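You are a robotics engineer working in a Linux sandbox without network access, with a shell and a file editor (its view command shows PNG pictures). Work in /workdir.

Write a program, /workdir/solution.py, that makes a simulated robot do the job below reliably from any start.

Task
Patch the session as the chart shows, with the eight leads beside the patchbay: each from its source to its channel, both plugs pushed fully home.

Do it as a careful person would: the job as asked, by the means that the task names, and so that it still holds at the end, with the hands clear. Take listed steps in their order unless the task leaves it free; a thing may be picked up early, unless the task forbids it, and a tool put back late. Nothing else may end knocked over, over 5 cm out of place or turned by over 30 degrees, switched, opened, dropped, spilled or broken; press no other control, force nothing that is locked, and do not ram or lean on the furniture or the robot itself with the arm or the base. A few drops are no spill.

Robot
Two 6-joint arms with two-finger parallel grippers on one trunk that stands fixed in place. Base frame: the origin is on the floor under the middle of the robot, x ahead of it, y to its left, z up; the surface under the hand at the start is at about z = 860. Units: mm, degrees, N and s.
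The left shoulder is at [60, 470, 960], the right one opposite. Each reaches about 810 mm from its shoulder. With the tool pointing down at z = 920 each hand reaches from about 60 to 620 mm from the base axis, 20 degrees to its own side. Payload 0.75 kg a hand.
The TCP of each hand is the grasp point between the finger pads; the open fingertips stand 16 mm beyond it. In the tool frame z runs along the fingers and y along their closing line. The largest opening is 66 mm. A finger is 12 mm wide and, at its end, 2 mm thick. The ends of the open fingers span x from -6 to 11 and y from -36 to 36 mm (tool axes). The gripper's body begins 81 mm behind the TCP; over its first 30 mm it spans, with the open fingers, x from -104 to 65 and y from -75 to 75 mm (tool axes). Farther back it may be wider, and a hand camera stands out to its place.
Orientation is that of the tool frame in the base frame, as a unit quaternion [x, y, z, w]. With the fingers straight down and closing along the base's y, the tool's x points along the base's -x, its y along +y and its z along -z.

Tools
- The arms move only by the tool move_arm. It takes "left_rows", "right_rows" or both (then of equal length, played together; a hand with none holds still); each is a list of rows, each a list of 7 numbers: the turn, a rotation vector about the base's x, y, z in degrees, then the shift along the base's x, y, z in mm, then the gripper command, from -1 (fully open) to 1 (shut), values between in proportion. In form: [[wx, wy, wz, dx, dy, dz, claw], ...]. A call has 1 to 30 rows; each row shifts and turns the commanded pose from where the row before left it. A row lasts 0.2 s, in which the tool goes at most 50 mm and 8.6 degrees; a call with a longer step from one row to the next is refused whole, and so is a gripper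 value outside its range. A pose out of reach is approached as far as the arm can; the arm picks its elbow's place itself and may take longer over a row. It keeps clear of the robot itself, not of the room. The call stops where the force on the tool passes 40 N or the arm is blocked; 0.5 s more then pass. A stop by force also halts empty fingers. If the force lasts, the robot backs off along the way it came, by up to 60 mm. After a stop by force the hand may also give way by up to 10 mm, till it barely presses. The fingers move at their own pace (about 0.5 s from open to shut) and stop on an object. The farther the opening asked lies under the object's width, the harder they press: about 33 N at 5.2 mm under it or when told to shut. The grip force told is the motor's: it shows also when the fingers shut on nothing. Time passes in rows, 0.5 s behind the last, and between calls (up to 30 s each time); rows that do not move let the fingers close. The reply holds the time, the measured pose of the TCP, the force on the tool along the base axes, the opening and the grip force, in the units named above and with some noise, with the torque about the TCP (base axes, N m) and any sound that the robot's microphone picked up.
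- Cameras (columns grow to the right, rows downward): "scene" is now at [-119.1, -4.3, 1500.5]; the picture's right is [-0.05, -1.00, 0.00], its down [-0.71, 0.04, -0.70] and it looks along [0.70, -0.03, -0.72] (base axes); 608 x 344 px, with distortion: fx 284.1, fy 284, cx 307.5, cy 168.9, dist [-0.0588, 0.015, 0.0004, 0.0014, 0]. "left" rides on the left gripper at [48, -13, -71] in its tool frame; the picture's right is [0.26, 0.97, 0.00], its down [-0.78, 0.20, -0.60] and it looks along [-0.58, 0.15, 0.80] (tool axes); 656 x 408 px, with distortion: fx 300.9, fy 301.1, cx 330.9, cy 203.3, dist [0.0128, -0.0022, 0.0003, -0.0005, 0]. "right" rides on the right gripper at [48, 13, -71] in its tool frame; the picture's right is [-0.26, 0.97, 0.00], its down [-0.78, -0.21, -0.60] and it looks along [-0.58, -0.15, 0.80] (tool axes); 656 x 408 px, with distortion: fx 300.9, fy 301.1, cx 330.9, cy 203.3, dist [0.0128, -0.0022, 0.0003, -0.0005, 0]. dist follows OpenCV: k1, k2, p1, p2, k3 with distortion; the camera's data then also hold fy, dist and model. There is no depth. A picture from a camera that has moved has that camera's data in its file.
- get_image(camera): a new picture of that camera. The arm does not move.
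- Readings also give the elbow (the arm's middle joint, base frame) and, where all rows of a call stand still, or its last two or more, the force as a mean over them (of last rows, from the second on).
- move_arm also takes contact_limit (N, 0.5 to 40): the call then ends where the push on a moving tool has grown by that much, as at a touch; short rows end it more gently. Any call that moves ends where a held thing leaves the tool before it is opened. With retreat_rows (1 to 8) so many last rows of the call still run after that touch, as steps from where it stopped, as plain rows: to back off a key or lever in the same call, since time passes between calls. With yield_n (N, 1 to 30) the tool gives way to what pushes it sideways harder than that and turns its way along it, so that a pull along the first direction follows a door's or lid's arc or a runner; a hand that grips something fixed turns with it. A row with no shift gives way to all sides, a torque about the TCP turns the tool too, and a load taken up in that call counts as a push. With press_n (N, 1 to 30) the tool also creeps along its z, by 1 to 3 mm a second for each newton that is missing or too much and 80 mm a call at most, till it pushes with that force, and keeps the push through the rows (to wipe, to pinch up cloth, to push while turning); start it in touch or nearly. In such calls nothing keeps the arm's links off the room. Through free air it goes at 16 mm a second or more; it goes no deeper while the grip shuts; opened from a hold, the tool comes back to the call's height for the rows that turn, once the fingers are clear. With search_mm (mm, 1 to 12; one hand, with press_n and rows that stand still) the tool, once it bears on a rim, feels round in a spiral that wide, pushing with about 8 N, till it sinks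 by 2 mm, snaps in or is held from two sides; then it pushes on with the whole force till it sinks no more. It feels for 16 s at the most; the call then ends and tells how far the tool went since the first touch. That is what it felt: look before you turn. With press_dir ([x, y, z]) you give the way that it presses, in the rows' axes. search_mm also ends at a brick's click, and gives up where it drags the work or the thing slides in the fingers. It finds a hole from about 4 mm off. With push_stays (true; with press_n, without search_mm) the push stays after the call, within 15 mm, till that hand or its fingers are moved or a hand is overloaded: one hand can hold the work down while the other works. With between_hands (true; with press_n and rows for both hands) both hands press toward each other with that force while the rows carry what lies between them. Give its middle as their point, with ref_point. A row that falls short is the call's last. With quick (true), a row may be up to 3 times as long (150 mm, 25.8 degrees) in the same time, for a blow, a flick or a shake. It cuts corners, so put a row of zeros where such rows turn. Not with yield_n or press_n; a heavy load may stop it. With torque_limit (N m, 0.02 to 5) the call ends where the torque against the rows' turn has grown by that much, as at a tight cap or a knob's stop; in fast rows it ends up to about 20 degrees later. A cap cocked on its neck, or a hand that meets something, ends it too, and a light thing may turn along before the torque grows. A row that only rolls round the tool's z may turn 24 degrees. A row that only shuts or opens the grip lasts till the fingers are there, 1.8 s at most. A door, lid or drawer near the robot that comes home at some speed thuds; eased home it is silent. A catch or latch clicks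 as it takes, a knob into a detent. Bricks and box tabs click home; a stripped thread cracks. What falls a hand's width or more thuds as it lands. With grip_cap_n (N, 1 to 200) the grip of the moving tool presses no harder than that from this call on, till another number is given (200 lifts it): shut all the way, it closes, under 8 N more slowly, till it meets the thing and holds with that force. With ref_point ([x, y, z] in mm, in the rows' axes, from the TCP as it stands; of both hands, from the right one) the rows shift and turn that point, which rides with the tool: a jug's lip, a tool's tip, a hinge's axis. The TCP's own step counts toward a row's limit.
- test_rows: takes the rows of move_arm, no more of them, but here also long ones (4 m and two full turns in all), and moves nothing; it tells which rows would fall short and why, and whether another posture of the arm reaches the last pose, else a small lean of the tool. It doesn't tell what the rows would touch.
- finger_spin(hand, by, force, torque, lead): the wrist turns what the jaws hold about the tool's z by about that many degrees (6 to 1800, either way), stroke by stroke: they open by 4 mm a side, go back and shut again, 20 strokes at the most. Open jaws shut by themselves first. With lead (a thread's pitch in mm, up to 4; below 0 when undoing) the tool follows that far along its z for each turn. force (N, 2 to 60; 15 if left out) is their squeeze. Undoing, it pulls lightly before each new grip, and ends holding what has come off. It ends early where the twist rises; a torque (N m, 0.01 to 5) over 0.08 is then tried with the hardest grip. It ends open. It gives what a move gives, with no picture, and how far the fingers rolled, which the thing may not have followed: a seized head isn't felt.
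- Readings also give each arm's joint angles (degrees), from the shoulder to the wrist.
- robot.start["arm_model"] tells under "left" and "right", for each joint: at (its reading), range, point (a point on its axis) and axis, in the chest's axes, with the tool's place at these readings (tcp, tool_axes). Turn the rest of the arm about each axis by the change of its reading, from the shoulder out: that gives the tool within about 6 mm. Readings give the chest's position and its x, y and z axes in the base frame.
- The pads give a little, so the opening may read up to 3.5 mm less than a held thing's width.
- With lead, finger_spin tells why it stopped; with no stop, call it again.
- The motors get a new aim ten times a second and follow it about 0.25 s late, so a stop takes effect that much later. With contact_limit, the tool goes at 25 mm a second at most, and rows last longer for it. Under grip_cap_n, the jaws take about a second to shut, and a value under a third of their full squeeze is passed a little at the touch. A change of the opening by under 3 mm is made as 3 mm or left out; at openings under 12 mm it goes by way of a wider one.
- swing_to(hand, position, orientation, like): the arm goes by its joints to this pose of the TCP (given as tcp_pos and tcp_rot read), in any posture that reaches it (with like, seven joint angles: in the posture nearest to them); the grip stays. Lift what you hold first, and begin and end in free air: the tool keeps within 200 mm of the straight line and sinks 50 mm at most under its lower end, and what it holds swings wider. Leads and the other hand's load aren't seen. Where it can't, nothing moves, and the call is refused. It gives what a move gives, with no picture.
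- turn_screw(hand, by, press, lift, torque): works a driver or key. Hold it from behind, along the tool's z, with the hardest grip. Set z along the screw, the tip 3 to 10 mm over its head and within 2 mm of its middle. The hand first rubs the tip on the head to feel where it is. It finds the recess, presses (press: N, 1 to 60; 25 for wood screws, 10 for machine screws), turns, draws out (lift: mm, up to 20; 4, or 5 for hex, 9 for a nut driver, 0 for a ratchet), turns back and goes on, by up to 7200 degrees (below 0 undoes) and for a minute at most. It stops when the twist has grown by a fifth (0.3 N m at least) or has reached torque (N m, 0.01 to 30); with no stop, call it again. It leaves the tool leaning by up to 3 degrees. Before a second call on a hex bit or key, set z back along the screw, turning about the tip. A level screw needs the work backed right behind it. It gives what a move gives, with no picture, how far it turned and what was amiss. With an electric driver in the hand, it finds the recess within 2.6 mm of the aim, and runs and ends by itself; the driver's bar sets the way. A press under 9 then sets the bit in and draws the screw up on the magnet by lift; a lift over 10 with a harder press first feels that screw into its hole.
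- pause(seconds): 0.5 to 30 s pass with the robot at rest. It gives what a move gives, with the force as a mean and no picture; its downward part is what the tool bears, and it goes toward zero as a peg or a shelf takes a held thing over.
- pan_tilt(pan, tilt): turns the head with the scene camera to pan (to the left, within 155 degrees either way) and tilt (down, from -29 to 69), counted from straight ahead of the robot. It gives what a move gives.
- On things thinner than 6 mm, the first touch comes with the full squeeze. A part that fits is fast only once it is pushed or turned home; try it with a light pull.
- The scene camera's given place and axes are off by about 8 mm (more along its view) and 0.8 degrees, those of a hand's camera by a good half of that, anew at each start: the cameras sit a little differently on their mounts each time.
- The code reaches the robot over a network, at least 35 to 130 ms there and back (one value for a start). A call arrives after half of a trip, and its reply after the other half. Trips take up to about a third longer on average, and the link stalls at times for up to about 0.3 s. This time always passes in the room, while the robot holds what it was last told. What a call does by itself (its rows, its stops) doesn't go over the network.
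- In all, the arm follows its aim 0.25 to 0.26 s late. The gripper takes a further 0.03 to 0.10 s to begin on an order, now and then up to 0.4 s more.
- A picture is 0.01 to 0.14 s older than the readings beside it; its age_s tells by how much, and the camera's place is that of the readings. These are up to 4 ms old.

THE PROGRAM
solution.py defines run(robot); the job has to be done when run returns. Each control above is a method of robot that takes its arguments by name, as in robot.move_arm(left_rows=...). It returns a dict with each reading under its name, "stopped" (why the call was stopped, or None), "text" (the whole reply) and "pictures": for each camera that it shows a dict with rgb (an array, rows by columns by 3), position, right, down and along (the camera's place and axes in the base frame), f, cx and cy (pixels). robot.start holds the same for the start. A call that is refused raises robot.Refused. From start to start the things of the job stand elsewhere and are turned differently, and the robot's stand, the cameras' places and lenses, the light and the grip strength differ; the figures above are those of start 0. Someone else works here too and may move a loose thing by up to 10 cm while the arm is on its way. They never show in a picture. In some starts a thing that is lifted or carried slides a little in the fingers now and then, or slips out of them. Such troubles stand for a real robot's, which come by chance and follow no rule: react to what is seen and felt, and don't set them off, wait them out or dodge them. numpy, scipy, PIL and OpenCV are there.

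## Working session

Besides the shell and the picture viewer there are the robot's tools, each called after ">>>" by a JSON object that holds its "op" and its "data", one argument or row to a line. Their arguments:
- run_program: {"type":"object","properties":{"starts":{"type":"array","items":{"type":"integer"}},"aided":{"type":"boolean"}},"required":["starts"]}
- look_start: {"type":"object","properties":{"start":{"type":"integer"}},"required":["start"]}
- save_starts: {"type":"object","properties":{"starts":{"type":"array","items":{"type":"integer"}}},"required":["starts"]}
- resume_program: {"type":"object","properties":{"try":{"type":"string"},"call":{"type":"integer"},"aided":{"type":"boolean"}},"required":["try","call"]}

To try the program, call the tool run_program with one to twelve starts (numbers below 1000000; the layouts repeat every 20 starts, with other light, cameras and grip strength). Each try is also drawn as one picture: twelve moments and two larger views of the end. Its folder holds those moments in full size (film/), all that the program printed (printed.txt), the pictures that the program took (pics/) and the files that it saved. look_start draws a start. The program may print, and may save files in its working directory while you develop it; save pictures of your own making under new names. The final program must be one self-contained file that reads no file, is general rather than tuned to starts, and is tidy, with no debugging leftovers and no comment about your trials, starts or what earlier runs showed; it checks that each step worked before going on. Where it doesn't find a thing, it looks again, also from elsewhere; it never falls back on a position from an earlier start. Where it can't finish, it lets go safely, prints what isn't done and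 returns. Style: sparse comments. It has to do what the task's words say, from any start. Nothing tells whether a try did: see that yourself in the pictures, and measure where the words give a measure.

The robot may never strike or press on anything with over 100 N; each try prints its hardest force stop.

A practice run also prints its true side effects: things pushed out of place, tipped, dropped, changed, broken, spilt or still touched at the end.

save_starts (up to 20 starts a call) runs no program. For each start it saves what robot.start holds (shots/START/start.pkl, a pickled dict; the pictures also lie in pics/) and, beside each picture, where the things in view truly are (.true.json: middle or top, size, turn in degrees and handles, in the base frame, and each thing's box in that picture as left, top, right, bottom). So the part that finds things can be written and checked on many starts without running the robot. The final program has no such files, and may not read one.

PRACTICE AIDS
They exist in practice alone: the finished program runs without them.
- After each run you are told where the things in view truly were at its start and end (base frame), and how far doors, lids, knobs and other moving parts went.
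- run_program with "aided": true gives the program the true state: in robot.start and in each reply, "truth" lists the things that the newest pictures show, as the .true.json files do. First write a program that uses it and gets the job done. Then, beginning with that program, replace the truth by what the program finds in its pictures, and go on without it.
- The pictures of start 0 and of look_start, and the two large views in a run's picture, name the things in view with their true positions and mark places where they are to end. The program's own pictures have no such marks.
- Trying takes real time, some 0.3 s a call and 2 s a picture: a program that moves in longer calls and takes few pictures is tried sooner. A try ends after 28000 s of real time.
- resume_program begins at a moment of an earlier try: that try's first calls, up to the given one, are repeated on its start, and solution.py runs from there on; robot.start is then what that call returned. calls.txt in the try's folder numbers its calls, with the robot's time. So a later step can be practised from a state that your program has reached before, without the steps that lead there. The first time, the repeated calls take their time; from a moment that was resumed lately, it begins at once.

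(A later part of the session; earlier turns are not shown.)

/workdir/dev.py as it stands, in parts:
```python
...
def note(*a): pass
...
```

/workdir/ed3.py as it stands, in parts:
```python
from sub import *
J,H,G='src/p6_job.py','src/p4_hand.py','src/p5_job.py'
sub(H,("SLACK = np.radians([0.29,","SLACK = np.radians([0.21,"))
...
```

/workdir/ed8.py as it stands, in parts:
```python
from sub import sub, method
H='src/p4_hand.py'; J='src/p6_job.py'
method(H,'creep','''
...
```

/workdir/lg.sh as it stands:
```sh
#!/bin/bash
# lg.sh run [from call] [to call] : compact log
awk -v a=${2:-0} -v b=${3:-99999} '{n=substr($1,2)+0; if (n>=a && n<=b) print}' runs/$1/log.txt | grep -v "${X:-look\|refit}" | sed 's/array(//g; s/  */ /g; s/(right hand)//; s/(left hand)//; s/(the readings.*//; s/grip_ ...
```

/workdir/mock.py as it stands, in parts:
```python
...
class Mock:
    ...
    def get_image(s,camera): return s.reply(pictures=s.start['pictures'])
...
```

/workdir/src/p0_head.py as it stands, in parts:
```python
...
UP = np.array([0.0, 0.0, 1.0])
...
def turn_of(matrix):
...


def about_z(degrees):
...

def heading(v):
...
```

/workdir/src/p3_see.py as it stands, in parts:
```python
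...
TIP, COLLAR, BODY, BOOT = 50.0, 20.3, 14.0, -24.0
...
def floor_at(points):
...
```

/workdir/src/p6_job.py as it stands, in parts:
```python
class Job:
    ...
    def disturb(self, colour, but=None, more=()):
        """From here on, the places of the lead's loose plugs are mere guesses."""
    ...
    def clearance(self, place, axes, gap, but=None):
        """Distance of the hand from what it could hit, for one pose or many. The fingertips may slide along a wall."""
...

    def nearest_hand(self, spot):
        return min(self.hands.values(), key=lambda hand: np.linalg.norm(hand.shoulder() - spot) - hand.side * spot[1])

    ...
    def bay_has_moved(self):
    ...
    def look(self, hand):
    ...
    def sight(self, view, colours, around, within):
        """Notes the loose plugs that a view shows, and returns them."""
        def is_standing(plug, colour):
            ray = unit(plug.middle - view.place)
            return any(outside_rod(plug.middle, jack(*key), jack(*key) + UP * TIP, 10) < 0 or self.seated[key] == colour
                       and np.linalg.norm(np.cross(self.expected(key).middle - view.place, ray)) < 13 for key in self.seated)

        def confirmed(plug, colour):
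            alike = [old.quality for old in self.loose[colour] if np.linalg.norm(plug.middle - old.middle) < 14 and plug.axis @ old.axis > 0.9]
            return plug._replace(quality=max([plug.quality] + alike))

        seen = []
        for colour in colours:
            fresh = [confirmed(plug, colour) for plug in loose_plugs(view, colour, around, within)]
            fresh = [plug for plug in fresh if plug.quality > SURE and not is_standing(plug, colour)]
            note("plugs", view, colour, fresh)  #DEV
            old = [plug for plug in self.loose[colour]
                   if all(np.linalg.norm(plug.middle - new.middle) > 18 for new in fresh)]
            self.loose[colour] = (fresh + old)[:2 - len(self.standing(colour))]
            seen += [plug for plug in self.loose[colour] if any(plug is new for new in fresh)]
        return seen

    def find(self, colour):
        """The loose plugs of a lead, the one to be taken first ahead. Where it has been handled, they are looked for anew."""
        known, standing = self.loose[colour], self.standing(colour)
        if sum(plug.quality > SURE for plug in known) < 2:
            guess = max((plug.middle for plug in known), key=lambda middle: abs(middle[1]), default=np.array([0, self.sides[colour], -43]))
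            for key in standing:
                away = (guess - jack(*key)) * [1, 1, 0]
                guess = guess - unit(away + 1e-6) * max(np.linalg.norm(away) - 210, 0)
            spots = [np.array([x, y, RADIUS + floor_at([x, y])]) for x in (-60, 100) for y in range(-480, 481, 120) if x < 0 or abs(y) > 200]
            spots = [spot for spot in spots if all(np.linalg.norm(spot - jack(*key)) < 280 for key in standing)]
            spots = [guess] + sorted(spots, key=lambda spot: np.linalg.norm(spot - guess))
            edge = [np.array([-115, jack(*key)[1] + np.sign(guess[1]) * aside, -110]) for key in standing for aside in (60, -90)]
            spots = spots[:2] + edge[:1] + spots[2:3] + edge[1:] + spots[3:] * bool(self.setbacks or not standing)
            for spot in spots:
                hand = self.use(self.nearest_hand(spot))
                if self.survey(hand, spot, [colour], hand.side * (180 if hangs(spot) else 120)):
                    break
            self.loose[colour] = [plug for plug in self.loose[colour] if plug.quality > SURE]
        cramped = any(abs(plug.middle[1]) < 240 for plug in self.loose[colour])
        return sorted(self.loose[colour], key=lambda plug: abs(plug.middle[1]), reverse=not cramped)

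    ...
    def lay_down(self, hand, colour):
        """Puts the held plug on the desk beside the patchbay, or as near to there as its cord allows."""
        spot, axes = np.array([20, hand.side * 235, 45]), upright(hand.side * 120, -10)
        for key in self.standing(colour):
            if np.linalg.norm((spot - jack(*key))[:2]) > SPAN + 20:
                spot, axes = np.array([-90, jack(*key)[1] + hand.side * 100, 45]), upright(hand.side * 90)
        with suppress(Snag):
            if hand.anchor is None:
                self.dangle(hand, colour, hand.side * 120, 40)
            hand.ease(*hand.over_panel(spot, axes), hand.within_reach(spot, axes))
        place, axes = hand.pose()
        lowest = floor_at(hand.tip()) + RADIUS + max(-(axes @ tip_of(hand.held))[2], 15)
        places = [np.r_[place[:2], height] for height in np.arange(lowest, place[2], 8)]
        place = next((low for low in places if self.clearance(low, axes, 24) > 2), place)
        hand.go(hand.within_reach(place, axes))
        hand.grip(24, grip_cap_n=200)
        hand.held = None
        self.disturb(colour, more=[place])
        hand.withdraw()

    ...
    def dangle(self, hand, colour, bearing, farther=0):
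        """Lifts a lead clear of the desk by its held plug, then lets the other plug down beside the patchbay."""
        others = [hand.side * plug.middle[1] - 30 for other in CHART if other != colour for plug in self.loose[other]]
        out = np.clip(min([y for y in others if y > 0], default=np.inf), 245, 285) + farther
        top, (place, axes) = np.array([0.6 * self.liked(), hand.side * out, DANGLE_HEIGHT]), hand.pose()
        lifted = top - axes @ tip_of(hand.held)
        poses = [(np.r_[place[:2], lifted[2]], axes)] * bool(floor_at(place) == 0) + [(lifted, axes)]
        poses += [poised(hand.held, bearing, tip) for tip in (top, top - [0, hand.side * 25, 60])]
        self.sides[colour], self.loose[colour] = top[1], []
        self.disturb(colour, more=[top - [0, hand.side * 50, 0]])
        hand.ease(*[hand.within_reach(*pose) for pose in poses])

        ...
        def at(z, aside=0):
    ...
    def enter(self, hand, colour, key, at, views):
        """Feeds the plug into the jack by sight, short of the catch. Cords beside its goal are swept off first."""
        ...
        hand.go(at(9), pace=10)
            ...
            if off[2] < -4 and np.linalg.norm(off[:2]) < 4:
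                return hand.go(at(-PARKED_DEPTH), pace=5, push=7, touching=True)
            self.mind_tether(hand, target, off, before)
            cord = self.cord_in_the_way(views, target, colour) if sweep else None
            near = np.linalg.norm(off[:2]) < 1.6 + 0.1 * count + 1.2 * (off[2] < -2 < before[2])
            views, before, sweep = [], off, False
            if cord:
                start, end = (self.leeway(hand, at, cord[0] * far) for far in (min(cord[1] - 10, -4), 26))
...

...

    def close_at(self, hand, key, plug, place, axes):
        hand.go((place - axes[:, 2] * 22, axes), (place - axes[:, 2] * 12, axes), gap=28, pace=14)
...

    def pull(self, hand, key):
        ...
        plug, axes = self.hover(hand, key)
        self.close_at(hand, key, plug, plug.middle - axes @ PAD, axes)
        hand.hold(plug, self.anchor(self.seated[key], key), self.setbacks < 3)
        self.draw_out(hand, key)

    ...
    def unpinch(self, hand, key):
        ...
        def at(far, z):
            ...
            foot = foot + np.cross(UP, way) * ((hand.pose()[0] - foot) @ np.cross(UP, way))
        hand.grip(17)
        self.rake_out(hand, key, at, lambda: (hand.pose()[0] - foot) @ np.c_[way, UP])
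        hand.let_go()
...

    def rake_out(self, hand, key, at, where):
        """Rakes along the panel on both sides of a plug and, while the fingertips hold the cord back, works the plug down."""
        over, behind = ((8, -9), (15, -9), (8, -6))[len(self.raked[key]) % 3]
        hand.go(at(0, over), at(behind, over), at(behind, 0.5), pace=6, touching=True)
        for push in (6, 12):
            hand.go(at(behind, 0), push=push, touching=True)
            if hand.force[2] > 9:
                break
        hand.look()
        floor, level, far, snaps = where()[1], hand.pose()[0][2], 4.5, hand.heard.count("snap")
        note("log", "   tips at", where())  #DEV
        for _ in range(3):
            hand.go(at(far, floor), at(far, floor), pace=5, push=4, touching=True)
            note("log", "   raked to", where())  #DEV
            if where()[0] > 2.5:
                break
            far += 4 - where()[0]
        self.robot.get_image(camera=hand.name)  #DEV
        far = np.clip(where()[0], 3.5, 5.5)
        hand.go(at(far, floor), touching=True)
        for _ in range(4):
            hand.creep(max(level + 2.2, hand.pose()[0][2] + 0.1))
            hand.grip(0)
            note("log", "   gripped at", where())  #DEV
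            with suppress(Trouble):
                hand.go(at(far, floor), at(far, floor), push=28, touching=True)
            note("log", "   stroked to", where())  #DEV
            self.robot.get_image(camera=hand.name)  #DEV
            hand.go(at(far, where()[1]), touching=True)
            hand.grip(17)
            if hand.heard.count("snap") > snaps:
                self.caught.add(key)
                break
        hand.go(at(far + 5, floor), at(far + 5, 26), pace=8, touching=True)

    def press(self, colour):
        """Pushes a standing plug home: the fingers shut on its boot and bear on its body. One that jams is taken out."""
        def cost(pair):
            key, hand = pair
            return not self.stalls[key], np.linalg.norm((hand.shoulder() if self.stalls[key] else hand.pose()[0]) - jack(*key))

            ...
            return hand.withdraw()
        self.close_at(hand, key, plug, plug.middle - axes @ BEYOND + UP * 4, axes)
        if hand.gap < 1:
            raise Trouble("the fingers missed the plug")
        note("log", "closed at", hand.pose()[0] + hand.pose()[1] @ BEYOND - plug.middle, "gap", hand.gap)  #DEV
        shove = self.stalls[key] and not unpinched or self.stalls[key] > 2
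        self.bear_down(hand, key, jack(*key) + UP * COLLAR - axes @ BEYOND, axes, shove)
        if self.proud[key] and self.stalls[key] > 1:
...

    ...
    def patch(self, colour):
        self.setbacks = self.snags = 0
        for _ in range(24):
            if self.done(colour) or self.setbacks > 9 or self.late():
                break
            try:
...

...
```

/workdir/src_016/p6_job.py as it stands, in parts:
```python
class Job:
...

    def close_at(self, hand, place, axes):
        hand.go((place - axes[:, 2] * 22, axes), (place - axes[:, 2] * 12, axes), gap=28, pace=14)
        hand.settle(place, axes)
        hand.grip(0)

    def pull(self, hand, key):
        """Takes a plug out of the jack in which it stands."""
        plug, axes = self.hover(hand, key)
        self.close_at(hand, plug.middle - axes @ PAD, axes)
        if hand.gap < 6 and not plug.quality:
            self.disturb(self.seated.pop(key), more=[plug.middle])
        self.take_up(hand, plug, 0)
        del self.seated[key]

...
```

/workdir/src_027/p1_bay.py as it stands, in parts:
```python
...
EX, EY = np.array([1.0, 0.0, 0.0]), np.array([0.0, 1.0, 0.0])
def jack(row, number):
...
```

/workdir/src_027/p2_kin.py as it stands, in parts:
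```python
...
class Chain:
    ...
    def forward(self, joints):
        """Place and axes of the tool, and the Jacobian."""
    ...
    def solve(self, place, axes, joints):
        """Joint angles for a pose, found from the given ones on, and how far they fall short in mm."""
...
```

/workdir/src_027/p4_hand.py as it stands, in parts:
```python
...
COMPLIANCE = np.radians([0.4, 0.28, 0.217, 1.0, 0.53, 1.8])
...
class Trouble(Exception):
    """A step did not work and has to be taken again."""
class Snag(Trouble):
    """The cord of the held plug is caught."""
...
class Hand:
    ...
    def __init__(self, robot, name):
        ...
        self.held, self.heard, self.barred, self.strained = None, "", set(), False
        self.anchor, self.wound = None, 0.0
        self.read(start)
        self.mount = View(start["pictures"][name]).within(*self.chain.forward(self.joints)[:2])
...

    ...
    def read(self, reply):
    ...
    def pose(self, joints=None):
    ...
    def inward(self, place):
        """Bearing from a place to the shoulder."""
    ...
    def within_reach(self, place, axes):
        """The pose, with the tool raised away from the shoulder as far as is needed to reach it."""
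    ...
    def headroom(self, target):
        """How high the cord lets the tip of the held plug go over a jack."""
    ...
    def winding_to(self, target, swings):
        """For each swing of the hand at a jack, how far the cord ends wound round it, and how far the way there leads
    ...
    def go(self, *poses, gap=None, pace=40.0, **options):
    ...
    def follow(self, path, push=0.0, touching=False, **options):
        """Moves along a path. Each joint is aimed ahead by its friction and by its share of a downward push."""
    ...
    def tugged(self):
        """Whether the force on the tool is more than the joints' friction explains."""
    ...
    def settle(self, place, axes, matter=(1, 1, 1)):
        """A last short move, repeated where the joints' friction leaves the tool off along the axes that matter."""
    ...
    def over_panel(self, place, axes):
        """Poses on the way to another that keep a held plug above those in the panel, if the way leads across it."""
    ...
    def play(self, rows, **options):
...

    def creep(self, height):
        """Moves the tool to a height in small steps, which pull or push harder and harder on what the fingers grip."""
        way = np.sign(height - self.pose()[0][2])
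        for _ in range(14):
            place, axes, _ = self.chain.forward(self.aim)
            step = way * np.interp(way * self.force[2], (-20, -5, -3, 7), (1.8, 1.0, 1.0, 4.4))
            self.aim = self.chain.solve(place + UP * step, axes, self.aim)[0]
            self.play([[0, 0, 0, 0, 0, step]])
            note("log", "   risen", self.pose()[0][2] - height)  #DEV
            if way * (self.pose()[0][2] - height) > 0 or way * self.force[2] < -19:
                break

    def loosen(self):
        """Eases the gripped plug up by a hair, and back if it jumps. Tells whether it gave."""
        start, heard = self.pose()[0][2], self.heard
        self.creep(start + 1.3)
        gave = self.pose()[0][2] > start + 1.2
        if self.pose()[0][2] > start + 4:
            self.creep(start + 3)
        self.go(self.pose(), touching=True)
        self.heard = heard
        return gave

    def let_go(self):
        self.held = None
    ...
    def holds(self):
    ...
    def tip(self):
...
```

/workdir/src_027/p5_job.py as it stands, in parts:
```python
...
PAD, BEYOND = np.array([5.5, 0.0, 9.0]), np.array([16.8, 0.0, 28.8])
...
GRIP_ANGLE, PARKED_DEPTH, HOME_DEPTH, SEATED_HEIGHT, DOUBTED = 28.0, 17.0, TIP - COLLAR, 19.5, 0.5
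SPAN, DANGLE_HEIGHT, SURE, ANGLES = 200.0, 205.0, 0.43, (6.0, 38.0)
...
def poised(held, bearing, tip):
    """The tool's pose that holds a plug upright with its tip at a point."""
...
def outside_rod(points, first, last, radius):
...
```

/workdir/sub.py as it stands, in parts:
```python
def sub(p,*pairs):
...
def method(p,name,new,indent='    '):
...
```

```bash
cd /workdir; X="look\|refit\|tight\|risen" W=130 ./lg.sh 027_start101 720 850 | grep -v " mv .*gap 6[56]"
```

```text
[720 875] bay [323. 53.9 910. ] -8.0 0.28 0.29
[720 875] == point blue {s1: re0, c3: re0, c7: or0, s5: or0, s3: ye0, c5: ye0, s7: pu0, c8: pu0}
[720 875] route [((C, 6), (S, 2)), ((C, 4), (C, 1))]
[721 877] mv r 3 [ 271.6 2.5 1079. ] F [ 0.6 0.7 -4.5] gap 11.9 32.7 
[722 878] mv r 3 [ 268.6 7.3 1180. ] F [ -4.7 -14.2 -9.9] gap 11.9 32.6 
[723 879] mv r 3 [ 261.7 -95.9 1183. ] F [ 2.4 10.9 7. ] gap 11.9 33.2 
[724 880] mv r 3 [ 250.9 -194.4 1182.1] F [2.5 6.7 4.2] gap 11.9 33.2 
[725 882] mv r 4 [ 252.1 -217. 1145.8] F [ 1. -0.6 3.3] gap 11.9 33.2 
[726 883] mv r 1 [ 251.6 -203.7 1116.9] F [1.3 0.2 3.2] gap 11.9 32.3 
[727 884] mv r 3 [ 260.8 -117.5 1085.7] F [-2.2 -8.4 -4.9] gap 11.9 33.0 
[728 885] mv r 3 [ 267.9 -31.1 1058.8] F [ -3.1 -10.1 -5. ] gap 11.9 32.5 
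[729 886] mv r 3 [272.6 -0.2 998.4] F [0.3 1.4 3.5] gap 11.9 33.3 
[730 886] held [ 4.5 -0.3 12.6] angle 36.55 side 0.75 q 0.52 tip [-44. -66. 28.6] []
[730 886] now wound 0.0
[731 888] mv r 3 [270.5 -1.6 979.3] F [ 3.5 12.9 0.1] gap 11.9 33.0 
[732 888] T (C, 6) tip [-1.4 -1.5 8.4] lean [-0.9 0.3] None
[733 890] mv r 1 [271.9 -1.7 975.6] F [0.6 1.1 3.8] gap 11.5 33.2 
[734 890] T (C, 6) tip [ 0.7 -0.4 5.1] lean [-0.2 1.1] None
[735 891] mv r 3 [271.4 -0.3 962.5] F [0.2 1.1 4.6] gap 11.5 32.6 
[736 891] T (C, 6) tip [ 0.2 0.3 -8. ] lean [-0.2 0.6] None
[737 893] mv r 2 [271.9 -1. 953.6] F [ 0.6 2.7 13.6] gap 11.9 33.3 
[738 894] mv r 1 [271.7 -1. 953.3] F [ 1.7 -1.1 2.8] gap 11.5 32.8 
[739 895] mv r 1 [271.7 -1.1 953.2] F [-0.1 1.9 3. ] gap 23.8 0.2 
[740 896] mv r 6 [ 217. -24.4 1057.6] F [ 0.3 0.3 -5.5] gap 23.8 0.1 
[740 896] == point blue {s1: re0, c3: re0, c7: or0, s5: or0, s3: ye0, c5: ye0, s7: pu0, c8: pu0, c6: bl14}
[765 937] mv r 3 [252. -3. 996.7] F [ 3.4 13.4 0.6] gap 27.7 0.0 
[766 937] standing blue (C, 6) [ 0.9 0.2 11.6] [-1. -0.6] q 0.37 None
[766 937] height (C, 6) 13.21 13.21
[767 939] mv r 4 [271.5 -1.5 962.9] F [-0.4 0.2 3.7] gap 27.7 0.1 
[768 940] mv r 1 [275.9 2.7 951.8] F [-2.7 -5.5 1.6] gap 27.7 0.4 
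[769 941] mv r 1 [277.5 2.1 951.8] F [-2. -7.5 2.3] gap 11.9 32.5 
[769 941] picked at [ 6.6 -0.4 9.4]
[770 942] mv r 3 [277.7 2.6 959.8] F [-1.2 -1. -7.4] gap 11.9 32.9 
[771 943] mv r 3 [278.8 3.9 974. ] F [-0.7 1. -6.3] gap 11.9 32.3 
[772 944] mv r 1 [276.9 2.9 991.6] F [-0.1 -0.1 -5.2] gap 11.9 32.7 
[772 944] == point blue {s1: re0, c3: re0, c7: or0, s5: or0, s3: ye0, c5: ye0, s7: pu0, c8: pu0}
[772 944] route [((C, 6), (S, 2)), ((C, 4), (C, 1))]
[773 945] mv r 3 [ 280.4 6.4 1084.1] F [ 0.7 0.9 -4.8] gap 11.9 33.0 
[774 947] mv r 3 [ 276.4 6.2 1177.8] F [ -4.2 -14.9 -10.8] gap 11.9 33.0 
[775 948] mv r 3 [ 269. -98.2 1178.6] F [ 1.7 10.2 5.7] gap 11.9 33.2 
[776 949] mv r 3 [ 256.7 -193.8 1176.9] F [1.5 7.7 4.5] gap 11.9 33.3 
[777 951] mv r 4 [ 258.4 -203.5 1113.6] F [ 0.9 -0.5 3.4] gap 11.9 33.0 
[778 952] mv r 3 [ 265.3 -117. 1081.8] F [-2.7 -8.8 -4.2] gap 11.9 33.0 
[779 953] mv r 3 [ 271.8 -28. 1055.7] F [-1.8 -9.8 -3.4] gap 11.9 32.7 
[780 954] mv r 3 [278.1 1.3 997.4] F [0.2 0.9 3.2] gap 11.9 32.7 
[781 954] held [ 2.8 -0.6 10. ] angle 20.25 side -0.75 q 0.4 tip [-16.4 -53.3 29.7] []
[781 954] now wound 0.0
[782 957] mv r 3 [275.5 1.6 977.5] F [ -4.2 -11.8 -2.9] gap 11.9 33.4 
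[783 957] T (C, 6) tip [ 1.6 -0.4 9. ] lean [ 0.4 -0.6] None
[784 958] mv r 1 [274. 1.4 972.8] F [0.4 0. 4. ] gap 11.9 33.1 
[785 958] T (C, 6) tip [ 0.2 -0.9 4. ] lean [ 0.1 -0.8] None
[786 960] mv r 2 [275.7 3.2 966.5] F [ 2.3 3.9 12.3] gap 11.9 33.4 
[787 960] T (C, 6) tip [ 2.2 1.6 -2.1] lean [ 0.8 -0.1] None
[788 962] mv r 2 [276.5 3. 966.3] F [ 1.9 3.4 15.3] gap 11.9 32.4 
[789 962] T (C, 6) tip [ 3.1 2.1 -2.3] lean [0.9 0.3] None
[790 963] mv r 1 [273.9 2.2 965.9] F [ -2.7 -12. -1.5] gap 11.9 32.9 
[791 963] T (C, 6) tip [-0.4 -0.6 -2.6] lean [-0.2 -1. ] None
[792 965] mv r 1 [273.3 2.7 966.4] F [3.6 9.7 6.9] gap 11.9 32.4 
[793 965] T (C, 6) tip [-0.3 0.8 -2.4] lean [ 0.6 -0.1] None
[794 966] mv r 1 [275.4 2.7 965.6] F [-1.4 -4.8 13.2] gap 11.9 32.8 
[795 966] T (C, 6) tip [ 1.9 1.6 -2.9] lean [0.8 0.1] None
[796 968] mv r 1 [274.5 1.7 965.2] F [ -3. -12. 0.] gap 11.9 33.2 
[797 968] T (C, 6) tip [ 0.7 -1.1 -3.3] lean [ 0.3 -1.1] None
[798 970] mv r 1 [276.3 3.4 964.8] F [ 2.7 5.2 11.6] gap 11.9 33.3 
[799 970] T (C, 6) tip [ 2.5 1.5 -3.8] lean [ 0.8 -0.4] None
[800 971] mv r 1 [273.3 3. 970. ] F [-0.1 -1.8 -5.6] gap 11.9 33.1 
[801 971] T (C, 6) tip [-1.1 0.3 1.5] lean [-0.1 -0.9] None
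[802 973] mv r 2 [275.5 3. 964.3] F [ 1.1 -0.4 9.2] gap 11.9 33.2 
[803 973] T (C, 6) tip [ 2. 1.1 -4.5] lean [ 0.9 -0.5] None
[804 975] mv r 3 [281.2 3.4 961.1] F [ 3.7 3.7 18.3] gap 11.9 33.3 
[805 976] mv r 1 [281.2 3.2 961. ] F [-1.8 -5.8 1.8] gap 11.9 32.2 
[806 978] mv r 1 [281. 3.2 961. ] F [-0.2 4.2 0.2] gap 23.0 0.1 
[807 979] mv r 4 [ 254.7 0.1 1054.8] F [-2.1 -9. -4.8] gap 23.8 0.1 
[807 979] == point blue {s1: re0, c3: re0, c7: or0, s5: or0, s3: ye0, c5: ye0, s7: pu0, c8: pu0, c6: bl23}
[832 1018] mv r 3 [251. -3.3 995.2] F [ 3.4 13.2 1. ] gap 28.1 0.1 
[833 1018] standing blue (C, 6) [ 0.4 -0.2 25.1] [ 0. -0.2] q 0.02 None
[834 1020] mv r 3 [270.5 -1.6 973.1] F [-1.1 -0.6 3.7] gap 28.1 0.0 
[835 1021] mv r 1 [275.9 0.9 960.9] F [ -3.7 -11.8 -1.9] gap 28.1 0.1 
[836 1022] mv r 1 [276.5 2.6 961. ] F [-2.9 -5.7 0. ] gap 0.0 26.1 
[836 1022] TROUBLE a plug has left its jack
[837 1023] mv r 1 {cap: 200} [276.3 2.3 960.9] F [-1. -3.1 0. ] gap 25.9 0.1 
[838 1025] mv r 4 [ 240.9 -6.2 1058.7] F [ 0.8 0.7 -4.7] gap 25.9 0.1 
[839 1025] bay [321.4 54.6 910. ] -10.0 0.26 0.27
[839 1025] == point blue {s1: re0, c3: re0, c7: or0, s5: or0, s3: ye0, c5: ye0, s7: pu0, c8: pu0}
```

```bash
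cd /workdir; cat > t71.py <<'E'
import re,glob,numpy as np
def vec(s): return np.array([float(x) for x in s.split()])
out=[]
for f in sorted(glob.glob('runs/02[0347]_*/log.txt')):
    L=open(f).read().splitlines(); last=None
    for i,l in enumerate(L):
        m=re.search(r'mv [lr] \d+ .*?\[([-\d. ]+)\] F \[([-\d. ]+)\]',l)
        if m: last=vec(m.group(1))
        m=re.search(r'\] T \(.*tip \[([-\d. ]+)\]',l)
        if m:
            t=vec(m.group(1))
            if t[2]<-4 and np.linalg.norm(t[:2])<4:
                for k in L[i+1:i+4]:
                    n=re.search(r'mv [lr] \d+ .*?\[([-\d. ]+)\] F \[([-\d. ]+)\]',k)
                    if n:
                        d=vec(n.group(1))-last; out.append((round(t[2]+d[2],1),t[2],round(np.linalg.norm(d[:2]),1),vec(n.group(2))[2],f.split('/')[1],k.split()[0])); break
out.sort(reverse=True)
print(len(out)); 
for o in out[:16]: print(*o)
print(np.percentile([o[0] for o in out],[5,50,90,95]))
print(sorted([o[2] for o in out])[-12:])
E
python3 t71.py
```

```text
338
-7.7 -4.5 5.7 18.3 027_start101 [804
-10.3 -4.9 1.8 14.4 024_start105 [199
-11.1 -6.9 1.0 14.2 020_start38 [592
-11.3 -6.6 0.9 17.6 024_start114 [854
-11.4 -4.9 0.6 13.4 020_start38 [146
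-11.5 -5.6 0.9 14.2 024_start117 [316
-11.9 -5.8 0.6 13.2 027_start113 [405
-12.1 -4.5 0.9 14.7 024_start117 [826
-12.1 -10.5 1.3 6.1 023_start107 [101
-12.2 -9.7 0.6 8.1 027_start101 [1164
-12.3 -8.2 0.9 14.7 020_start38 [194
-12.4 -8.1 0.6 12.8 020_start39 [99
-12.4 -8.1 0.4 14.3 020_start39 [449
-12.5 -6.1 2.2 9.0 024_start114 [1240
-12.5 -6.5 0.5 11.0 024_start117 [101
-12.5 -8.8 1.4 14.6 024_start117 [218
[-19.6   -17.9   -13.84  -12.585]
[np.float64(1.9), np.float64(1.9), np.float64(2.0), np.float64(2.0), np.float64(2.2), np.float64(2.2), np.float64(2.4), np.float64(2.5), np.float64(2.8), np.float64(2.9), np.float64(3.4), np.float64(5.7)]
```

```bash
cd /workdir; cat sub.py; cat e3.py; X="look\|refit\|tight" W=130 ./lg.sh 027_start101 1380 1460 | grep -v " mv .*gap 6[56]"
```

```text
def sub(p,*pairs):
    s=open(p).read()
    for a,b in pairs:
        assert s.count(a)==1,(p,a,s.count(a)); s=s.replace(a,b)
    open(p,'w').write(s)
def method(p,name,new,indent='    '):
    import re
    s=open(p).read(); m=re.search(r'^'+indent+r'def '+name+r'\(.*?(?=^\n*(?:'+indent+r'def |def |class |[A-Z#])|\Z)',s,re.S|re.M); assert m,name
    open(p,'w').write(s[:m.start()]+new.strip('\n')+'\n'+s[m.end():])
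def exp(job):
    Dev.most=3; Dev.until=365+170
    job.patch('blue')
    print(job.proud,job.stalls)
def run(robot): dev_run(robot,exp,resume='024_start114/ck_0294')
[1380 1679] mv l 1 [348.6 75.4 931.6] F [-5.9 5.3 3.8] gap 16.6 0.0 
[1380 1679] risen -1.97
[1381 1680] mv l 1 [348.2 75.4 932. ] F [-4.6 4.1 0.6] gap 16.6 0.0 
[1381 1680] risen -1.59
[1382 1680] mv l 1 [348. 75.5 932.5] F [-5.4 5.8 -0.9] gap 16.9 0.2 
[1382 1680] risen -1.11
[1383 1681] mv l 1 [347.8 75.6 933.2] F [-5.1 6.5 -2.3] gap 16.9 0.2 
[1383 1681] risen -0.42
[1384 1682] mv l 1 [347.8 75.7 933.3] F [-5.2 4.7 -1.9] gap 16.9 0.9 
[1384 1682] risen -0.33
[1385 1683] mv l 1 [347.7 75.7 933.7] F [-5.7 5.3 -3. ] gap 17.3 0.6 
[1385 1683] risen 0.04
[1386 1684] mv l 1 [347.2 73.9 934. ] F [-4.4 4. 0.3] gap 11.9 32.9 
[1386 1684] gripped at [5.3 6. ]
[1387 1685] mv l 3 [348. 73.7 930.6] F [ 5.5 -9.7 37.4] gap 12.2 33.1 
[1387 1685] stroked to [4.5 2.7]
[1389 1686] mv l 1 [347.8 73.7 930.6] F [ 5. -10. 7.] gap 11.9 32.9 
[1390 1688] mv l 1 [348.7 73.7 931.2] F [ 1.8 -1.4 2. ] gap 16.2 0.0 
[1391 1689] mv l 1 [347.8 75.1 931.2] F [ 1.1 -4.9 1.1] gap 15.8 0.2 
[1391 1689] risen -2.29
[1392 1690] mv l 1 [347.4 75.5 931.2] F [ 0.6 -4.6 1.3] gap 15.8 0.0 
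[1392 1690] risen -2.3
[1393 1691] mv l 1 [346.9 76.3 931.7] F [-1.3 -1.1 -2.7] gap 16.2 0.1 
[1393 1691] risen -1.84
[1394 1692] mv l 1 [346.6 76.5 932. ] F [-2.6 -0.2 -3.2] gap 16.6 0.1 
[1394 1692] risen -1.54
[1395 1693] mv l 1 [346.3 76.5 932.4] F [-3.5 2.2 -3.3] gap 16.6 0.0 
[1395 1693] risen -1.16
[1396 1694] mv l 1 [346.2 76.6 932.5] F [-0.7 -2.9 -3.4] gap 16.6 0.0 
[1396 1694] risen -1.06
[1397 1694] mv l 1 [346.1 76.7 932.6] F [-0.4 -2.7 -4.9] gap 16.9 0.4 
[1397 1694] risen -0.96
[1398 1695] mv l 1 [345.9 76.8 932.8] F [-1. -2.3 -6. ] gap 16.9 0.6 
[1398 1695] risen -0.78
[1399 1696] mv l 1 [345.4 76.7 933.6] F [-2.3 0.1 -6.2] gap 16.9 0.9 
[1399 1696] risen 0.01
[1400 1697] mv l 1 [344.5 74.9 934.1] F [-3.2 0.2 -0.3] gap 11.5 32.6 
[1400 1697] gripped at [8.3 6.2]
[1401 1699] mv l 3 [345.3 74.4 930.3] F [-5. 3.9 38.7] gap 11.9 32.2 
[1401 1699] stroked to [7.4 2.4]
[1403 1700] mv l 1 [345.2 74.4 930. ] F [ 2. -7.6 12.3] gap 11.9 32.8 
[1404 1705] mv l 1 [345.7 75.4 930.3] F [ 0.6 -5.7 11.3] gap 17.3 0.3 
[1405 1706] mv l 1 [345.6 75.5 930.5] F [-5.2 2.9 4.2] gap 17.3 0.8 
[1405 1706] risen -3.01
[1406 1707] mv l 1 [345.4 75.9 930.7] F [-6. 2.8 1.5] gap 16.9 0.0 
[1406 1707] risen -2.86
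[1407 1708] mv l 1 [345. 76. 930.7] F [-4.3 1.5 0.3] gap 16.6 0.1 
[1407 1708] risen -2.87
[1408 1709] mv l 1 [344.6 76.3 930.9] F [-5.4 3.6 -1.2] gap 16.6 0.1 
[1408 1709] risen -2.72
[1409 1710] mv l 1 [344.4 77. 931.5] F [-6.2 4. -2.4] gap 16.9 0.2 
[1409 1710] risen -2.15
[1410 1710] mv l 1 [344.3 77.1 931.5] F [-4.8 5.1 -2.9] gap 16.9 0.0 
[1410 1710] risen -2.16
[1411 1711] mv l 1 [344.2 77.2 931.6] F [-6.4 4.4 -3.8] gap 16.9 0.2 
[1411 1711] risen -2.07
[1412 1712] mv l 1 [344.1 77.2 931.9] F [-5.6 5.2 -4. ] gap 17.3 0.2 
[1412 1712] risen -1.78
[1413 1713] mv l 1 [343.9 77.4 932.2] F [-6.1 4.1 -4.7] gap 17.3 0.6 
[1413 1713] risen -1.49
[1414 1714] mv l 1 [343.8 77.5 932.3] F [-6.2 4.2 -3.8] gap 17.3 0.9 
[1414 1714] risen -1.4
[1415 1714] mv l 1 [343.6 77.4 932.8] F [-6.4 5.6 -3.2] gap 17.3 0.0 
[1415 1714] risen -0.92
[1416 1715] mv l 1 [342.7 78.2 933.6] F [-5.7 4.8 -5.1] gap 16.9 0.1 
[1416 1715] risen -0.16
[1417 1716] mv l 1 [342.8 78.4 934.5] F [-6.3 5.5 -3.5] gap 16.9 0.1 
[1417 1716] risen 0.73
[1418 1717] mv l 1 [341. 74.7 935.1] F [-3.9 0.4 -0.5] gap 8.3 32.8 
[1418 1717] gripped at [11.8 7. ]
[1419 1719] mv l 3 [339.6 75.7 930.7] F [-3.4 4.5 2. ] gap 6.1 32.7 stopped in row 3 : the force on the tool passed its limit at 4
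[1419 1719] stroked to [13.3 2.7]
[1421 1720] mv l 1 [339.6 75.3 930.7] F [-14. 14.5 5.8] gap 5.8 33.1 
[1422 1722] mv l 1 [339.4 75.6 930.9] F [ 1.4 -1.7 1.4] gap 16.6 0.0 
[1423 1722] mv l 1 [346.4 73.3 931.3] F [-6. 6.2 0.4] gap 16.9 0.3 
[1423 1722] risen -2.15
[1424 1723] mv l 1 [346.8 73.2 931.9] F [-9.2 11.2 -2.4] gap 16.9 0.5 
[1424 1723] risen -1.54
[1425 1724] mv l 1 [346.8 73.4 932. ] F [-7.5 9.6 -1.4] gap 16.9 0.3 
[1425 1724] risen -1.45
[1426 1725] mv l 1 [346.9 73.3 933. ] F [-8. 8.9 -2.4] gap 16.9 0.2 
[1426 1725] risen -0.47
[1427 1726] mv l 1 [346.9 73.5 933.1] F [-6.4 8.2 -3. ] gap 16.9 0.3 
[1427 1726] risen -0.37
[1428 1726] mv l 1 [347. 73.7 933.5] F [-5.3 6.4 -3. ] gap 16.9 0.5 
[1428 1726] risen 0.01
[1429 1728] mv l 1 [347.3 74.3 933.8] F [-4. 4.6 0.6] gap 12.6 32.9 
[1429 1728] gripped at [5.5 5.9]
[1430 1729] mv l 3 [346.4 74.6 930.3] F [ 1.6 -4. 3.2] gap 12.2 33.0 stopped in row 3 : the force on the tool passed its limit at 
[1430 1729] stroked to [6.5 2.4]
[1432 1730] mv l 1 [346.4 74.4 930.5] F [-9.9 12.6 1.3] gap 12.2 33.4 
[1433 1732] mv l 1 [345.7 73.1 930.8] F [-1.3 0.7 -0.7] gap 16.2 1.5 
[1434 1734] mv l 4 [344.3 75.7 949.2] F [-0.3 -0.2 -5.3] gap 15.8 0.2 
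[1435 1735] mv l 1 [343.5 76.5 949.1] F [-3.6 4.3 -1.6] gap 23.8 0.1 
[1436 1736] mv l 5 [ 333.4 73.1 1063.9] F [-7.3 12. -5.5] gap 23.8 0.1 
[1439 1740] mv l 3 [327.4 80. 998.5] F [ 1.7 -0.5 3.7] gap 28.1 0.2 
[1441 1740] bay [322. 55.8 910. ] -8.0 0.32 0.32
[1441 1740] standing green (S, 4) [ 0.2 -0.5 3.2] [0.9 1.2] q 0.33 None
[1441 1740] height (S, 4) 4.07 4.07
[1442 1742] mv l 3 [345.4 74. 981.6] F [-0.1 -1.1 3.4] gap 28.1 0.2 
[1443 1743] mv l 1 [351.9 75.5 970.1] F [-0.2 -1.1 4.4] gap 28.1 0.1 
[1444 1744] mv l 1 [353.1 77.1 969.5] F [ 0.1 -3.7 8.2] gap 9.4 33.0 
[1444 1744] closed at [0.7 2.3 2.5] gap 9.4
[1445 1746] mv l 5 [353.2 77.1 969.3] F [ 0.3 -2.4 25.6] gap 9.4 33.5 
[1446 1746] standing green (S, 4) [1. 0.3 2.1] [-2. 0.9] q 0.34 None
[1446 1746] height (S, 4) 3.74 3.74
[1446 1746] pushed [0.4 2.2 6.9] 16 26 False 3.74 [0. 0.]
[1447 1748] mv l 6 [353.6 77. 968.7] F [-0.2 -4.1 35.8] gap 9.4 33.2 
[1448 1748] standing green (S, 4) [1.4 0.3 1.4] [-2. -1.] q 0.33 None
[1448 1748] height (S, 4) 3.42 3.42
[1448 1748] pushed [0.6 2. 6.1] 23 36 False 3.42 [0. 0.]
[1449 1749] mv l 1 [352.9 78.1 969.4] F [ 3. -7.2 -0.8] gap 9.4 33.6 
[1450 1751] mv l 1 [352.5 77.5 970. ] F [-0.7 2.8 0. ] gap 24.5 0.0 
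[1451 1751] standing green (S, 4) [ 1.1 -0.1 1.6] [-1.9 1. ] q 0.4 None
[1451 1751] height (S, 4) 3.29 3.29
[1452 1753] mv l 5 [ 318.8 78. 1054.8] F [-0.1 -1.1 -5.1] gap 24.5 0.1 
[1452 1753] TROUBLE the plug doesnt go home
[1453 1753] bay [322.4 55.7 910. ] -8.0 0.38 0.4
[1453 1753] == point green {s1: re0, c3: re0, c7: or0, s5: or0, s3: ye0, c5: ye0, s7: pu0, c8: pu0, s6: wh0, c4: wh0, s4: gr3, c2:
[1457 1761] under 165 0.54 [1 1 2 2 2 2 2 1 1 1 5 5 5 3 2 2 1 2 2 1 1 3 3 2]
[1457 1761] raking 0.41 165 180.0 bearing 180.0 tilt 7.97
[1458 1763] mv l 2 [ 330.2 78.5 1007.2] F [ 0.2 -0.9 3.5] gap 28.1 0.2 
[1460 1763] bay [322.4 55.7 910. ] -8.0 0.39 0.41
```

```bash
cd /workdir; for r in 025_start114 026_start114 027_start101 027_start102 027_start108 027_start113; do echo == $r; grep -E "tips at|raked to|stroked to|snap|under |raking|TROUBLE|closed at" runs/$r/log.txt | awk '/under /{on=1} on{print} /closed at/{on=0}' | sed 's/  */ /g; s/mv . [0-9]* .*snap/SNAP/; s/\[[0-9 ]*\]$//' | cut -d']' -f2- | paste -sd'|' | sed 's/| under/\n under/g' | cut -c1-420; done
```

```text
== 025_start114
 under 300 0.66 | raking 0.1 300 -60.0 bearing 120.0 tilt 7.97| tips at [-7.4 2.3]| raked to [1.9 2.3]| raked to [3.3 2.4]| stroked to [6.8 3.3]| stroked to [6.6 2.9]| closed at [-0.8 -3.3 5.7] gap 8.9
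== 026_start114
 under 300 0.67 | raking 0.1 300 -60.0 bearing 120.0 tilt 7.97| tips at [-8.7 1.8]| raked to [0.4 2.1]| raked to [3.4 2.6]| stroked to [8.1 3.4]| SNAP | stroked to [4.3 2.1]| closed at [-0.5 -1.2 4. ] gap 8.4
== 027_start101
 under 180 0.57 | raking 0.32 180 180.0 bearing 180.0 tilt 7.97| tips at [-5.2 3.4]| raked to [0.3 4.1]| raked to [4.5 3.7]| stroked to [4.5 2.7]| stroked to [7.4 2.4]| stroked to [13.3 2.7]| stroked to [6.5 2.4]| closed at [0.7 2.3 2.5] gap 9.4
 under 165 0.54 | raking 0.41 165 180.0 bearing 180.0 tilt 7.97| tips at [-6.9 3.3]| raked to [-0. 3.5]| raked to [2.3 3.7]| raked to [2.7 3.7]| stroked to [2.2 3.7]| stroked to [3. 3.3]| stroked to [3.4 3. ]| stroked to [3.8 3.5]| closed at [0.7 2.3 3.4] gap 9.4
 under 180 0.53 | raking 0.18 180 150.0 bearing 150.0 tilt 7.97| tips at [-9.6 3.4]| raked to [0.6 5.8]| raked to [5. 4.8]| stroked to [5.1 4. ]| stroked to [5.1 4.1]| stroked to [6. 3.7]| stroked to [8.7 2.5]| closed at [1.2 2.4 3.4] gap 8.6
 under 180 0.52 | raking 0.32 270 -90.0 bearing 90.0 tilt 7.97| tips at [-9.2 -0. ]| raked to [-2.6 0.3]| raked to [2.1 0.6]| raked to [6.8 0.4]| stroked to [4.3 2.5]| stroked to [3.9 3.4]| stroked to [5.5 4.1]| stroked to [6.4 4. ]| closed at [0. 2.1 3.5] gap 8.3
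 under 180 0.36 | raking 0.26 75 105.0 bearing 105.0 tilt 0.0| tips at [-5.2 3.7]| raked to [3.1 3.7]| SNAP | stroked to [4.6 3.4]| closed at [-0.4 1.8 2.4] gap 8.6
== 027_start102
 under 150 0.57 | raking 0.24 150 150.0 bearing 150.0 tilt 7.97| tips at [-8.9 3.3]| raked to [5.1 0.1]| stroked to [8.7 2.9]| stroked to [8.7 3.1]| stroked to [5.6 4.4]| stroked to [4.8 3.5]| closed at [0.1 0. 3.1] gap 6.0
 under 270 0.69 | raking 0.1 270 -60.0 bearing 120.0 tilt 7.97| tips at [-4.6 3.3]| raked to [-0.7 3.6]| raked to [4.7 3.7]| stroked to [1.2 2.6]| stroked to [2.7 3.8]| stroked to [3.7 3.5]| stroked to [2.2 3.6]| closed at [ 1.9 -0.3 5. ] gap 6.2
 under 225 0.28 | raking 0.19 225 -135.0 bearing -135.0 tilt 7.97| tips at [-9.8 2.3]| raked to [3.4 2.7]| stroked to [4.1 1.4]| stroked to [8.9 0.1]| stroked to [3.8 1.7]| stroked to [4.3 2.3]| closed at [-1.2 0.3 4.9] gap 6.2
 under 45 0.44 | raking 0.55 45 45.0 bearing 45.0 tilt 0.0| tips at [-5.4 3.9]| raked to [-2.6 4.2]| raked to [-0.2 4.4]| raked to [0.2 4.3]| stroked to [2.8 5. ]| stroked to [3.1 4. ]| stroked to [3.1 4.1]| stroked to [3.4 4.4]| closed at [0.5 1.7 2.7] gap 8.0
 under 255 0.31 | raking 0.24 255 -75.0 bearing 105.0 tilt 0.0| tips at [-3.1 3.5]| raked to [-0.8 3.9]| raked to [3.8 3.9]| stroked to [2.4 4.1]| SNAP | stroked to [0.4 3.8]| closed at [ 1.2 -0.2 3.7] gap 6.8
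 under 195 0.5 | raking 0.5 195 -165.0 bearing -165.0 tilt 7.97| SNAP | tips at [-4.6 19.2]| raked to [-3.3 19.7]| raked to [-2.1 20.4]| raked to [-1.3 20.9]| stroked to [-0.5 20.7]| stroked to [ 0.2 20.1]| stroked to [ 1.1 21.6]| stroked to [ 2.7 21.3]| TROUBLE a plug has left its jack| TROUBLE a plug doesn't come out| TROUBLE no plug of the lead can be gripped| TROUBLE no plug of the lead can be gripped| TROUBLE no
== 027_start108
 under 0 0.53 | raking 2.77 0 -30.0 bearing 150.0 tilt -15.79| tips at [-7.5 -0. ]| raked to [-0.1 -0.1]| raked to [ 3.8 -0.2]| SNAP | stroked to [-0.1 0. ]| closed at [0.5 0.8 3.4] gap 6.3
== 027_start113
 under 30 0.26 | raking 0.21 30 30.0 bearing -150.0 tilt 7.97| tips at [-7.3 1.2]| raked to [-3.6 2.6]| TROUBLE the arm was stopped
 under 30 0.44 | raking 0.13 30 60.0 bearing -120.0 tilt 0.0| tips at [-4.7 3.2]| raked to [1.9 3.5]| raked to [3.8 3.7]| SNAP | stroked to [2. 3.]| closed at [1. 0. 3.7] gap 6.2
```

```bash
cd /workdir; cat > ed9.py <<'E'
from sub import *
H='src/p4_hand.py'; J='src/p6_job.py'; P='src/p5_job.py'
method(H,'ease','''
    def ease(self, *poses, touching=False, retrace=True):
        """Moves a held plug in short stages. Where its cord pulls, it goes back: all the way, or by one stage."""
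        path, begin, way = self.path(poses, 34), 0, 0.0
        for end in range(1, len(path)):
            (place, axes), (next_place, next_axes) = self.pose(path[end - 1]), self.pose(path[end])
            way += np.linalg.norm(next_place - place) + 50 * np.linalg.norm(turn_of(next_axes @ axes.T))
            if way > (70 if self.anchor is None else 28) or end == len(path) - 1:
                try:
                    self.follow(path[begin:end + 1], touching=touching and not begin)
                    caught = self.tugged() or retrace and np.linalg.norm(self.force) > 29 + 3 * self.tugs
                except Trouble:
                    if not self.holds():
                        raise
                    caught = True
                if caught:
                    self.strained, self.tugs = True, self.tugs + 1
                    with suppress(Trouble):
                        self.follow([self.joints] + path[0 if retrace else max(begin - 1, 0):begin + 1][::-1])
                    raise Snag("a cord is caught")
                begin, way = end, 0.0
''')
method(H,'creep','''
    def creep(self, height):
        """Moves the tool to a height in small steps, which pull or push harder and harder on what the fingers grip."""
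        way = np.sign(height - self.pose()[0][2])
        give = COMPLIANCE @ self.chain.forward(self.joints)[2][2] ** 2 / 1000
        for _ in range(16):
            place, axes, _ = self.chain.forward(self.aim)
            step = way * np.clip(give, 0.6, 1.3) * np.interp(way * self.force[2], (-20, -5, -3, 7), (2.2, 1.6, 1.6, 5.5))
            self.aim = self.chain.solve(place + UP * step, axes, self.aim)[0]
            self.play([[0, 0, 0, 0, 0, step]])
            note("log", "   risen", self.pose()[0][2] - height, give)  #DEV
            if way * (self.pose()[0][2] - height) > 0 or way * self.force[2] < -22:
                break
''')
method(H,'loosen','''
    def loosen(self):
        """Eases the gripped plug up by a hair, and back if it jumps. Tells whether it gave."""
        start, heard = self.pose()[0][2], self.heard
        self.creep(start + 2.5)
        gave = self.heard != heard or self.pose()[0][2] > start + 1.2 and self.force[2] > -14
        if self.pose()[0][2] > start + 5:
            self.creep(start + 4)
        self.go(self.pose(), touching=True)
        self.heard = heard
        return gave
''')
sub(H,('self.anchor, self.wound = None, 0.0\n','self.anchor, self.wound, self.tugs = None, 0.0, 0\n'))
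sub(J,
('''    def nearest_hand(self, spot):''','''    def sure(self):
        """The quality from which a sighting is believed; it sinks with each setback."""
        return max(SURE - 0.03 * self.setbacks, 0.33)

    def nearest_hand(self, spot):'''),
('if plug.quality > SURE and not is_standing','if plug.quality > self.sure() and not is_standing'),
('if sum(plug.quality > SURE for plug in known) < 2','if sum(plug.quality > 0 for plug in known) < 2'),
('for plug in self.loose[colour] if plug.quality > SURE]','for plug in self.loose[colour] if plug.quality > 0]'),
('hand.ease(*hand.over_panel(spot, axes), hand.within_reach(spot, axes))','hand.ease(*hand.over_panel(spot, axes), hand.within_reach(spot, axes), retrace=False)'),
('''        poses = [(np.r_[place[:2], lifted[2]], axes)] * bool(floor_at(place) == 0) + [(lifted, axes)]
''','''        off_panel = [(np.r_[place[:2], lifted[2]], axes), (lifted + EY * hand.side * 120, axes)]
        poses = off_panel * bool(floor_at(place) == 0) + [(lifted, axes)]
'''),
('''                return hand.go(at(-PARKED_DEPTH), pace=5, push=7, touching=True)
''','''                hand.go(at(-PARKED_DEPTH), pace=5, push=7, touching=True)
                if hand.tip()[2] < -9:
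                    return
                hand.go(at(9), pace=10, touching=True)
                continue
'''),
('''        self.close_at(hand, key, plug, plug.middle - axes @ PAD, axes)
''','''        self.take_hold(hand, key, plug, axes)
'''),
('''        self.close_at(hand, key, plug, plug.middle - axes @ BEYOND + UP * 4, axes)
        if hand.gap < 1:
''','''        grip = BEYOND
        self.close_at(hand, plug.middle - axes @ grip + UP * 4, axes)
        if hand.gap < 4 and not plug.quality:
            grip = PAD
            hand.grip(28)
            self.take_hold(hand, key, plug, axes)
        if hand.gap < 1:
'''),
('jack(*key) + UP * COLLAR - axes @ BEYOND, axes, shove)','jack(*key) + UP * COLLAR - axes @ grip, axes, shove)'),
('''        self.setbacks = self.snags = 0
''','''        self.setbacks = self.snags = 0
        for hand in self.hands.values():
            hand.tugs = 0
'''),
)
method(J,'close_at','''
    def close_at(self, hand, place, axes):
        hand.go((place - axes[:, 2] * 22, axes), (place - axes[:, 2] * 12, axes), gap=28, pace=14)
        hand.settle(place, axes)
        hand.grip(0)

    def take_hold(self, hand, key, plug, axes):
        self.close_at(hand, plug.middle - axes @ PAD, axes)
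        if hand.gap < 4 and not plug.quality:
            self.caught.discard(key)
            self.disturb(self.seated.pop(key), more=[plug.middle])
            raise Trouble("a plug has left its jack")
''')
method(J,'detour','''
    def detour(self, hand, target, bearing, forced=False):
        """Points on the way to a jack that keep the cord from winding round the hand."""
        if hand.anchor is None:
            return []
        first, sweep = heading(hand.pose()[0] - hand.anchor), hand.winding_to(target, bearing - hand.inward(target))[1]
        note("log", "wound", hand.wound, *hand.winding_to(target, bearing - hand.inward(target)), "swing", bearing - hand.inward(target))  #DEV
        shares = np.linspace(0, 1, max(int(abs(sweep) / 75), 1) + 2)[1:-1] if abs(sweep) > 130 or forced else []
        return [hand.anchor + about_z(first + sweep * share) @ EX * 58 for share in shares]
''')
method(J,'carry','''
    def carry(self, hand, colour, target, bearing, lofty=False):
        """Takes the held plug to just over a jack, no higher than the plugs on the way ask.

        If the cord catches on that way, the plug goes once more, high over the lead's other plug."""
        if hand.anchor is None:
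            self.dangle(hand, colour, bearing)
        here, way = hand.tip(), self.detour(hand, target, bearing, lofty)
        crowded = any(outside_rod(jack(*key), here * [1, 1, 0], target * [1, 1, 0] + 1e-3, 55) < 0 for key in self.seated)
        high = bool(crowded and np.linalg.norm((here - target)[:2]) > 15 or way and self.seated)
        place, axes = hand.pose()
        height = hand.headroom(target) if high else 25
        poses = [(place + UP * (height - 10 - here[2]), axes)] * bool(here[2] < height - 15)
        tips = [np.r_[point[:2], 155 if lofty else 75] for point in way] + [target + UP * height] * high + [target + UP * 24]
        poses += [poised(hand.held, bearing, tip) for tip in tips]
        try:
            hand.ease(*[hand.within_reach(*pose) for pose in poses])
        except Snag:
            if lofty or hand.anchor is None or not hand.holds() or self.bay_has_moved():
                raise
            note("log", "LOFTY")  #DEV
            self.carry(hand, colour, target, bearing, lofty=True)
''')
method(J,'rake_out','''
    def rake_out(self, hand, key, at, where):
        """Rakes along the panel on both sides of a plug and, while the fingertips hold the cord back, works the plug down."""
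        over, behind = ((8, -9), (15, -9), (8, -6))[len(self.raked[key]) % 3]
        snaps, far = hand.heard.count("snap"), 4.5
        hand.go(at(0, over), at(behind, over), pace=6, touching=True)
        self.land(hand, at(behind, 0))
        note("log", "   tips at", where())  #DEV
        if 2 < where()[1] < 8 and len(self.raked[key]) % 2 and self.clearance(*at(-17, 0), 17, key) > 0:
            hand.go(at(behind, 8), at(-17, 8), pace=6, touching=True)
            self.land(hand, at(-17, 0))
            note("log", "   tips at", where())  #DEV
        floor, level = where()[1], hand.pose()[0][2]
        if hand.heard.count("snap") == snaps and floor < 8:
            for _ in range(3):
                hand.go(at(far, floor), at(far, floor), pace=5, push=4 if floor < 2 else 7, touching=True)
                note("log", "   raked to", where())  #DEV
                if where()[0] > 2.5:
                    break
                far += min(4 - where()[0], 7)
            far = np.clip(where()[0], 3.5, 5.5)
            hand.go(at(far, floor), touching=True)
            for _ in range(4):
                if hand.heard.count("snap") == snaps:
                    self.stroke(hand, at(far, floor), level)
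                    note("log", "   stroked to", where())  #DEV
            hand.go(at(far + 5, floor), at(far + 5, 26), pace=8, touching=True)
        if hand.heard.count("snap") > snaps:
            self.caught.add(key)
            self.proud[key] = DOUBTED

    def land(self, hand, pose):
        hand.go((pose[0] + UP * 0.5, pose[1]), pace=6, touching=True)
        for push in (6, 12):
            hand.go(pose, push=push, touching=True)
            if hand.force[2] > 9:
                break
        hand.look()

    def stroke(self, hand, pose, level):
        """Grips a plug's collar just over the level at which the fingertips bear, and pushes it down to there."""
        hand.creep(max(level + 2.2, hand.pose()[0][2] + 0.1))
        hand.grip(0)
        with suppress(Trouble):
            hand.go(pose, pose, push=28, touching=True)
        self.robot.get_image(camera=hand.name)  #DEV
        hand.go((np.r_[pose[0][:2], hand.pose()[0][2]], pose[1]), touching=True)
        hand.grip(max(17, hand.gap + 4))
''')
sub(J,('''        hand.grip(17)
        self.rake_out(''','''        hand.grip(max(17, hand.gap + 4.5))
        self.rake_out('''))
E
cp -r src src_027b; python3 ed9.py; python3 mk.py e3.py; grep -n "SURE\|close_at\|take_hold" src/*.py
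```

```text
src/p5_job.py:10:SPAN, DANGLE_HEIGHT, SURE, ANGLES = 200.0, 205.0, 0.43, (6.0, 38.0)
src/p6_job.py:49:        return max(SURE - 0.03 * self.setbacks, 0.33)
src/p6_job.py:525:    def close_at(self, hand, place, axes):
src/p6_job.py:530:    def take_hold(self, hand, key, plug, axes):
src/p6_job.py:531:        self.close_at(hand, plug.middle - axes @ PAD, axes)
src/p6_job.py:540:        self.take_hold(hand, key, plug, axes)
src/p6_job.py:682:        self.close_at(hand, plug.middle - axes @ grip + UP * 4, axes)
src/p6_job.py:686:            self.take_hold(hand, key, plug, axes)
```

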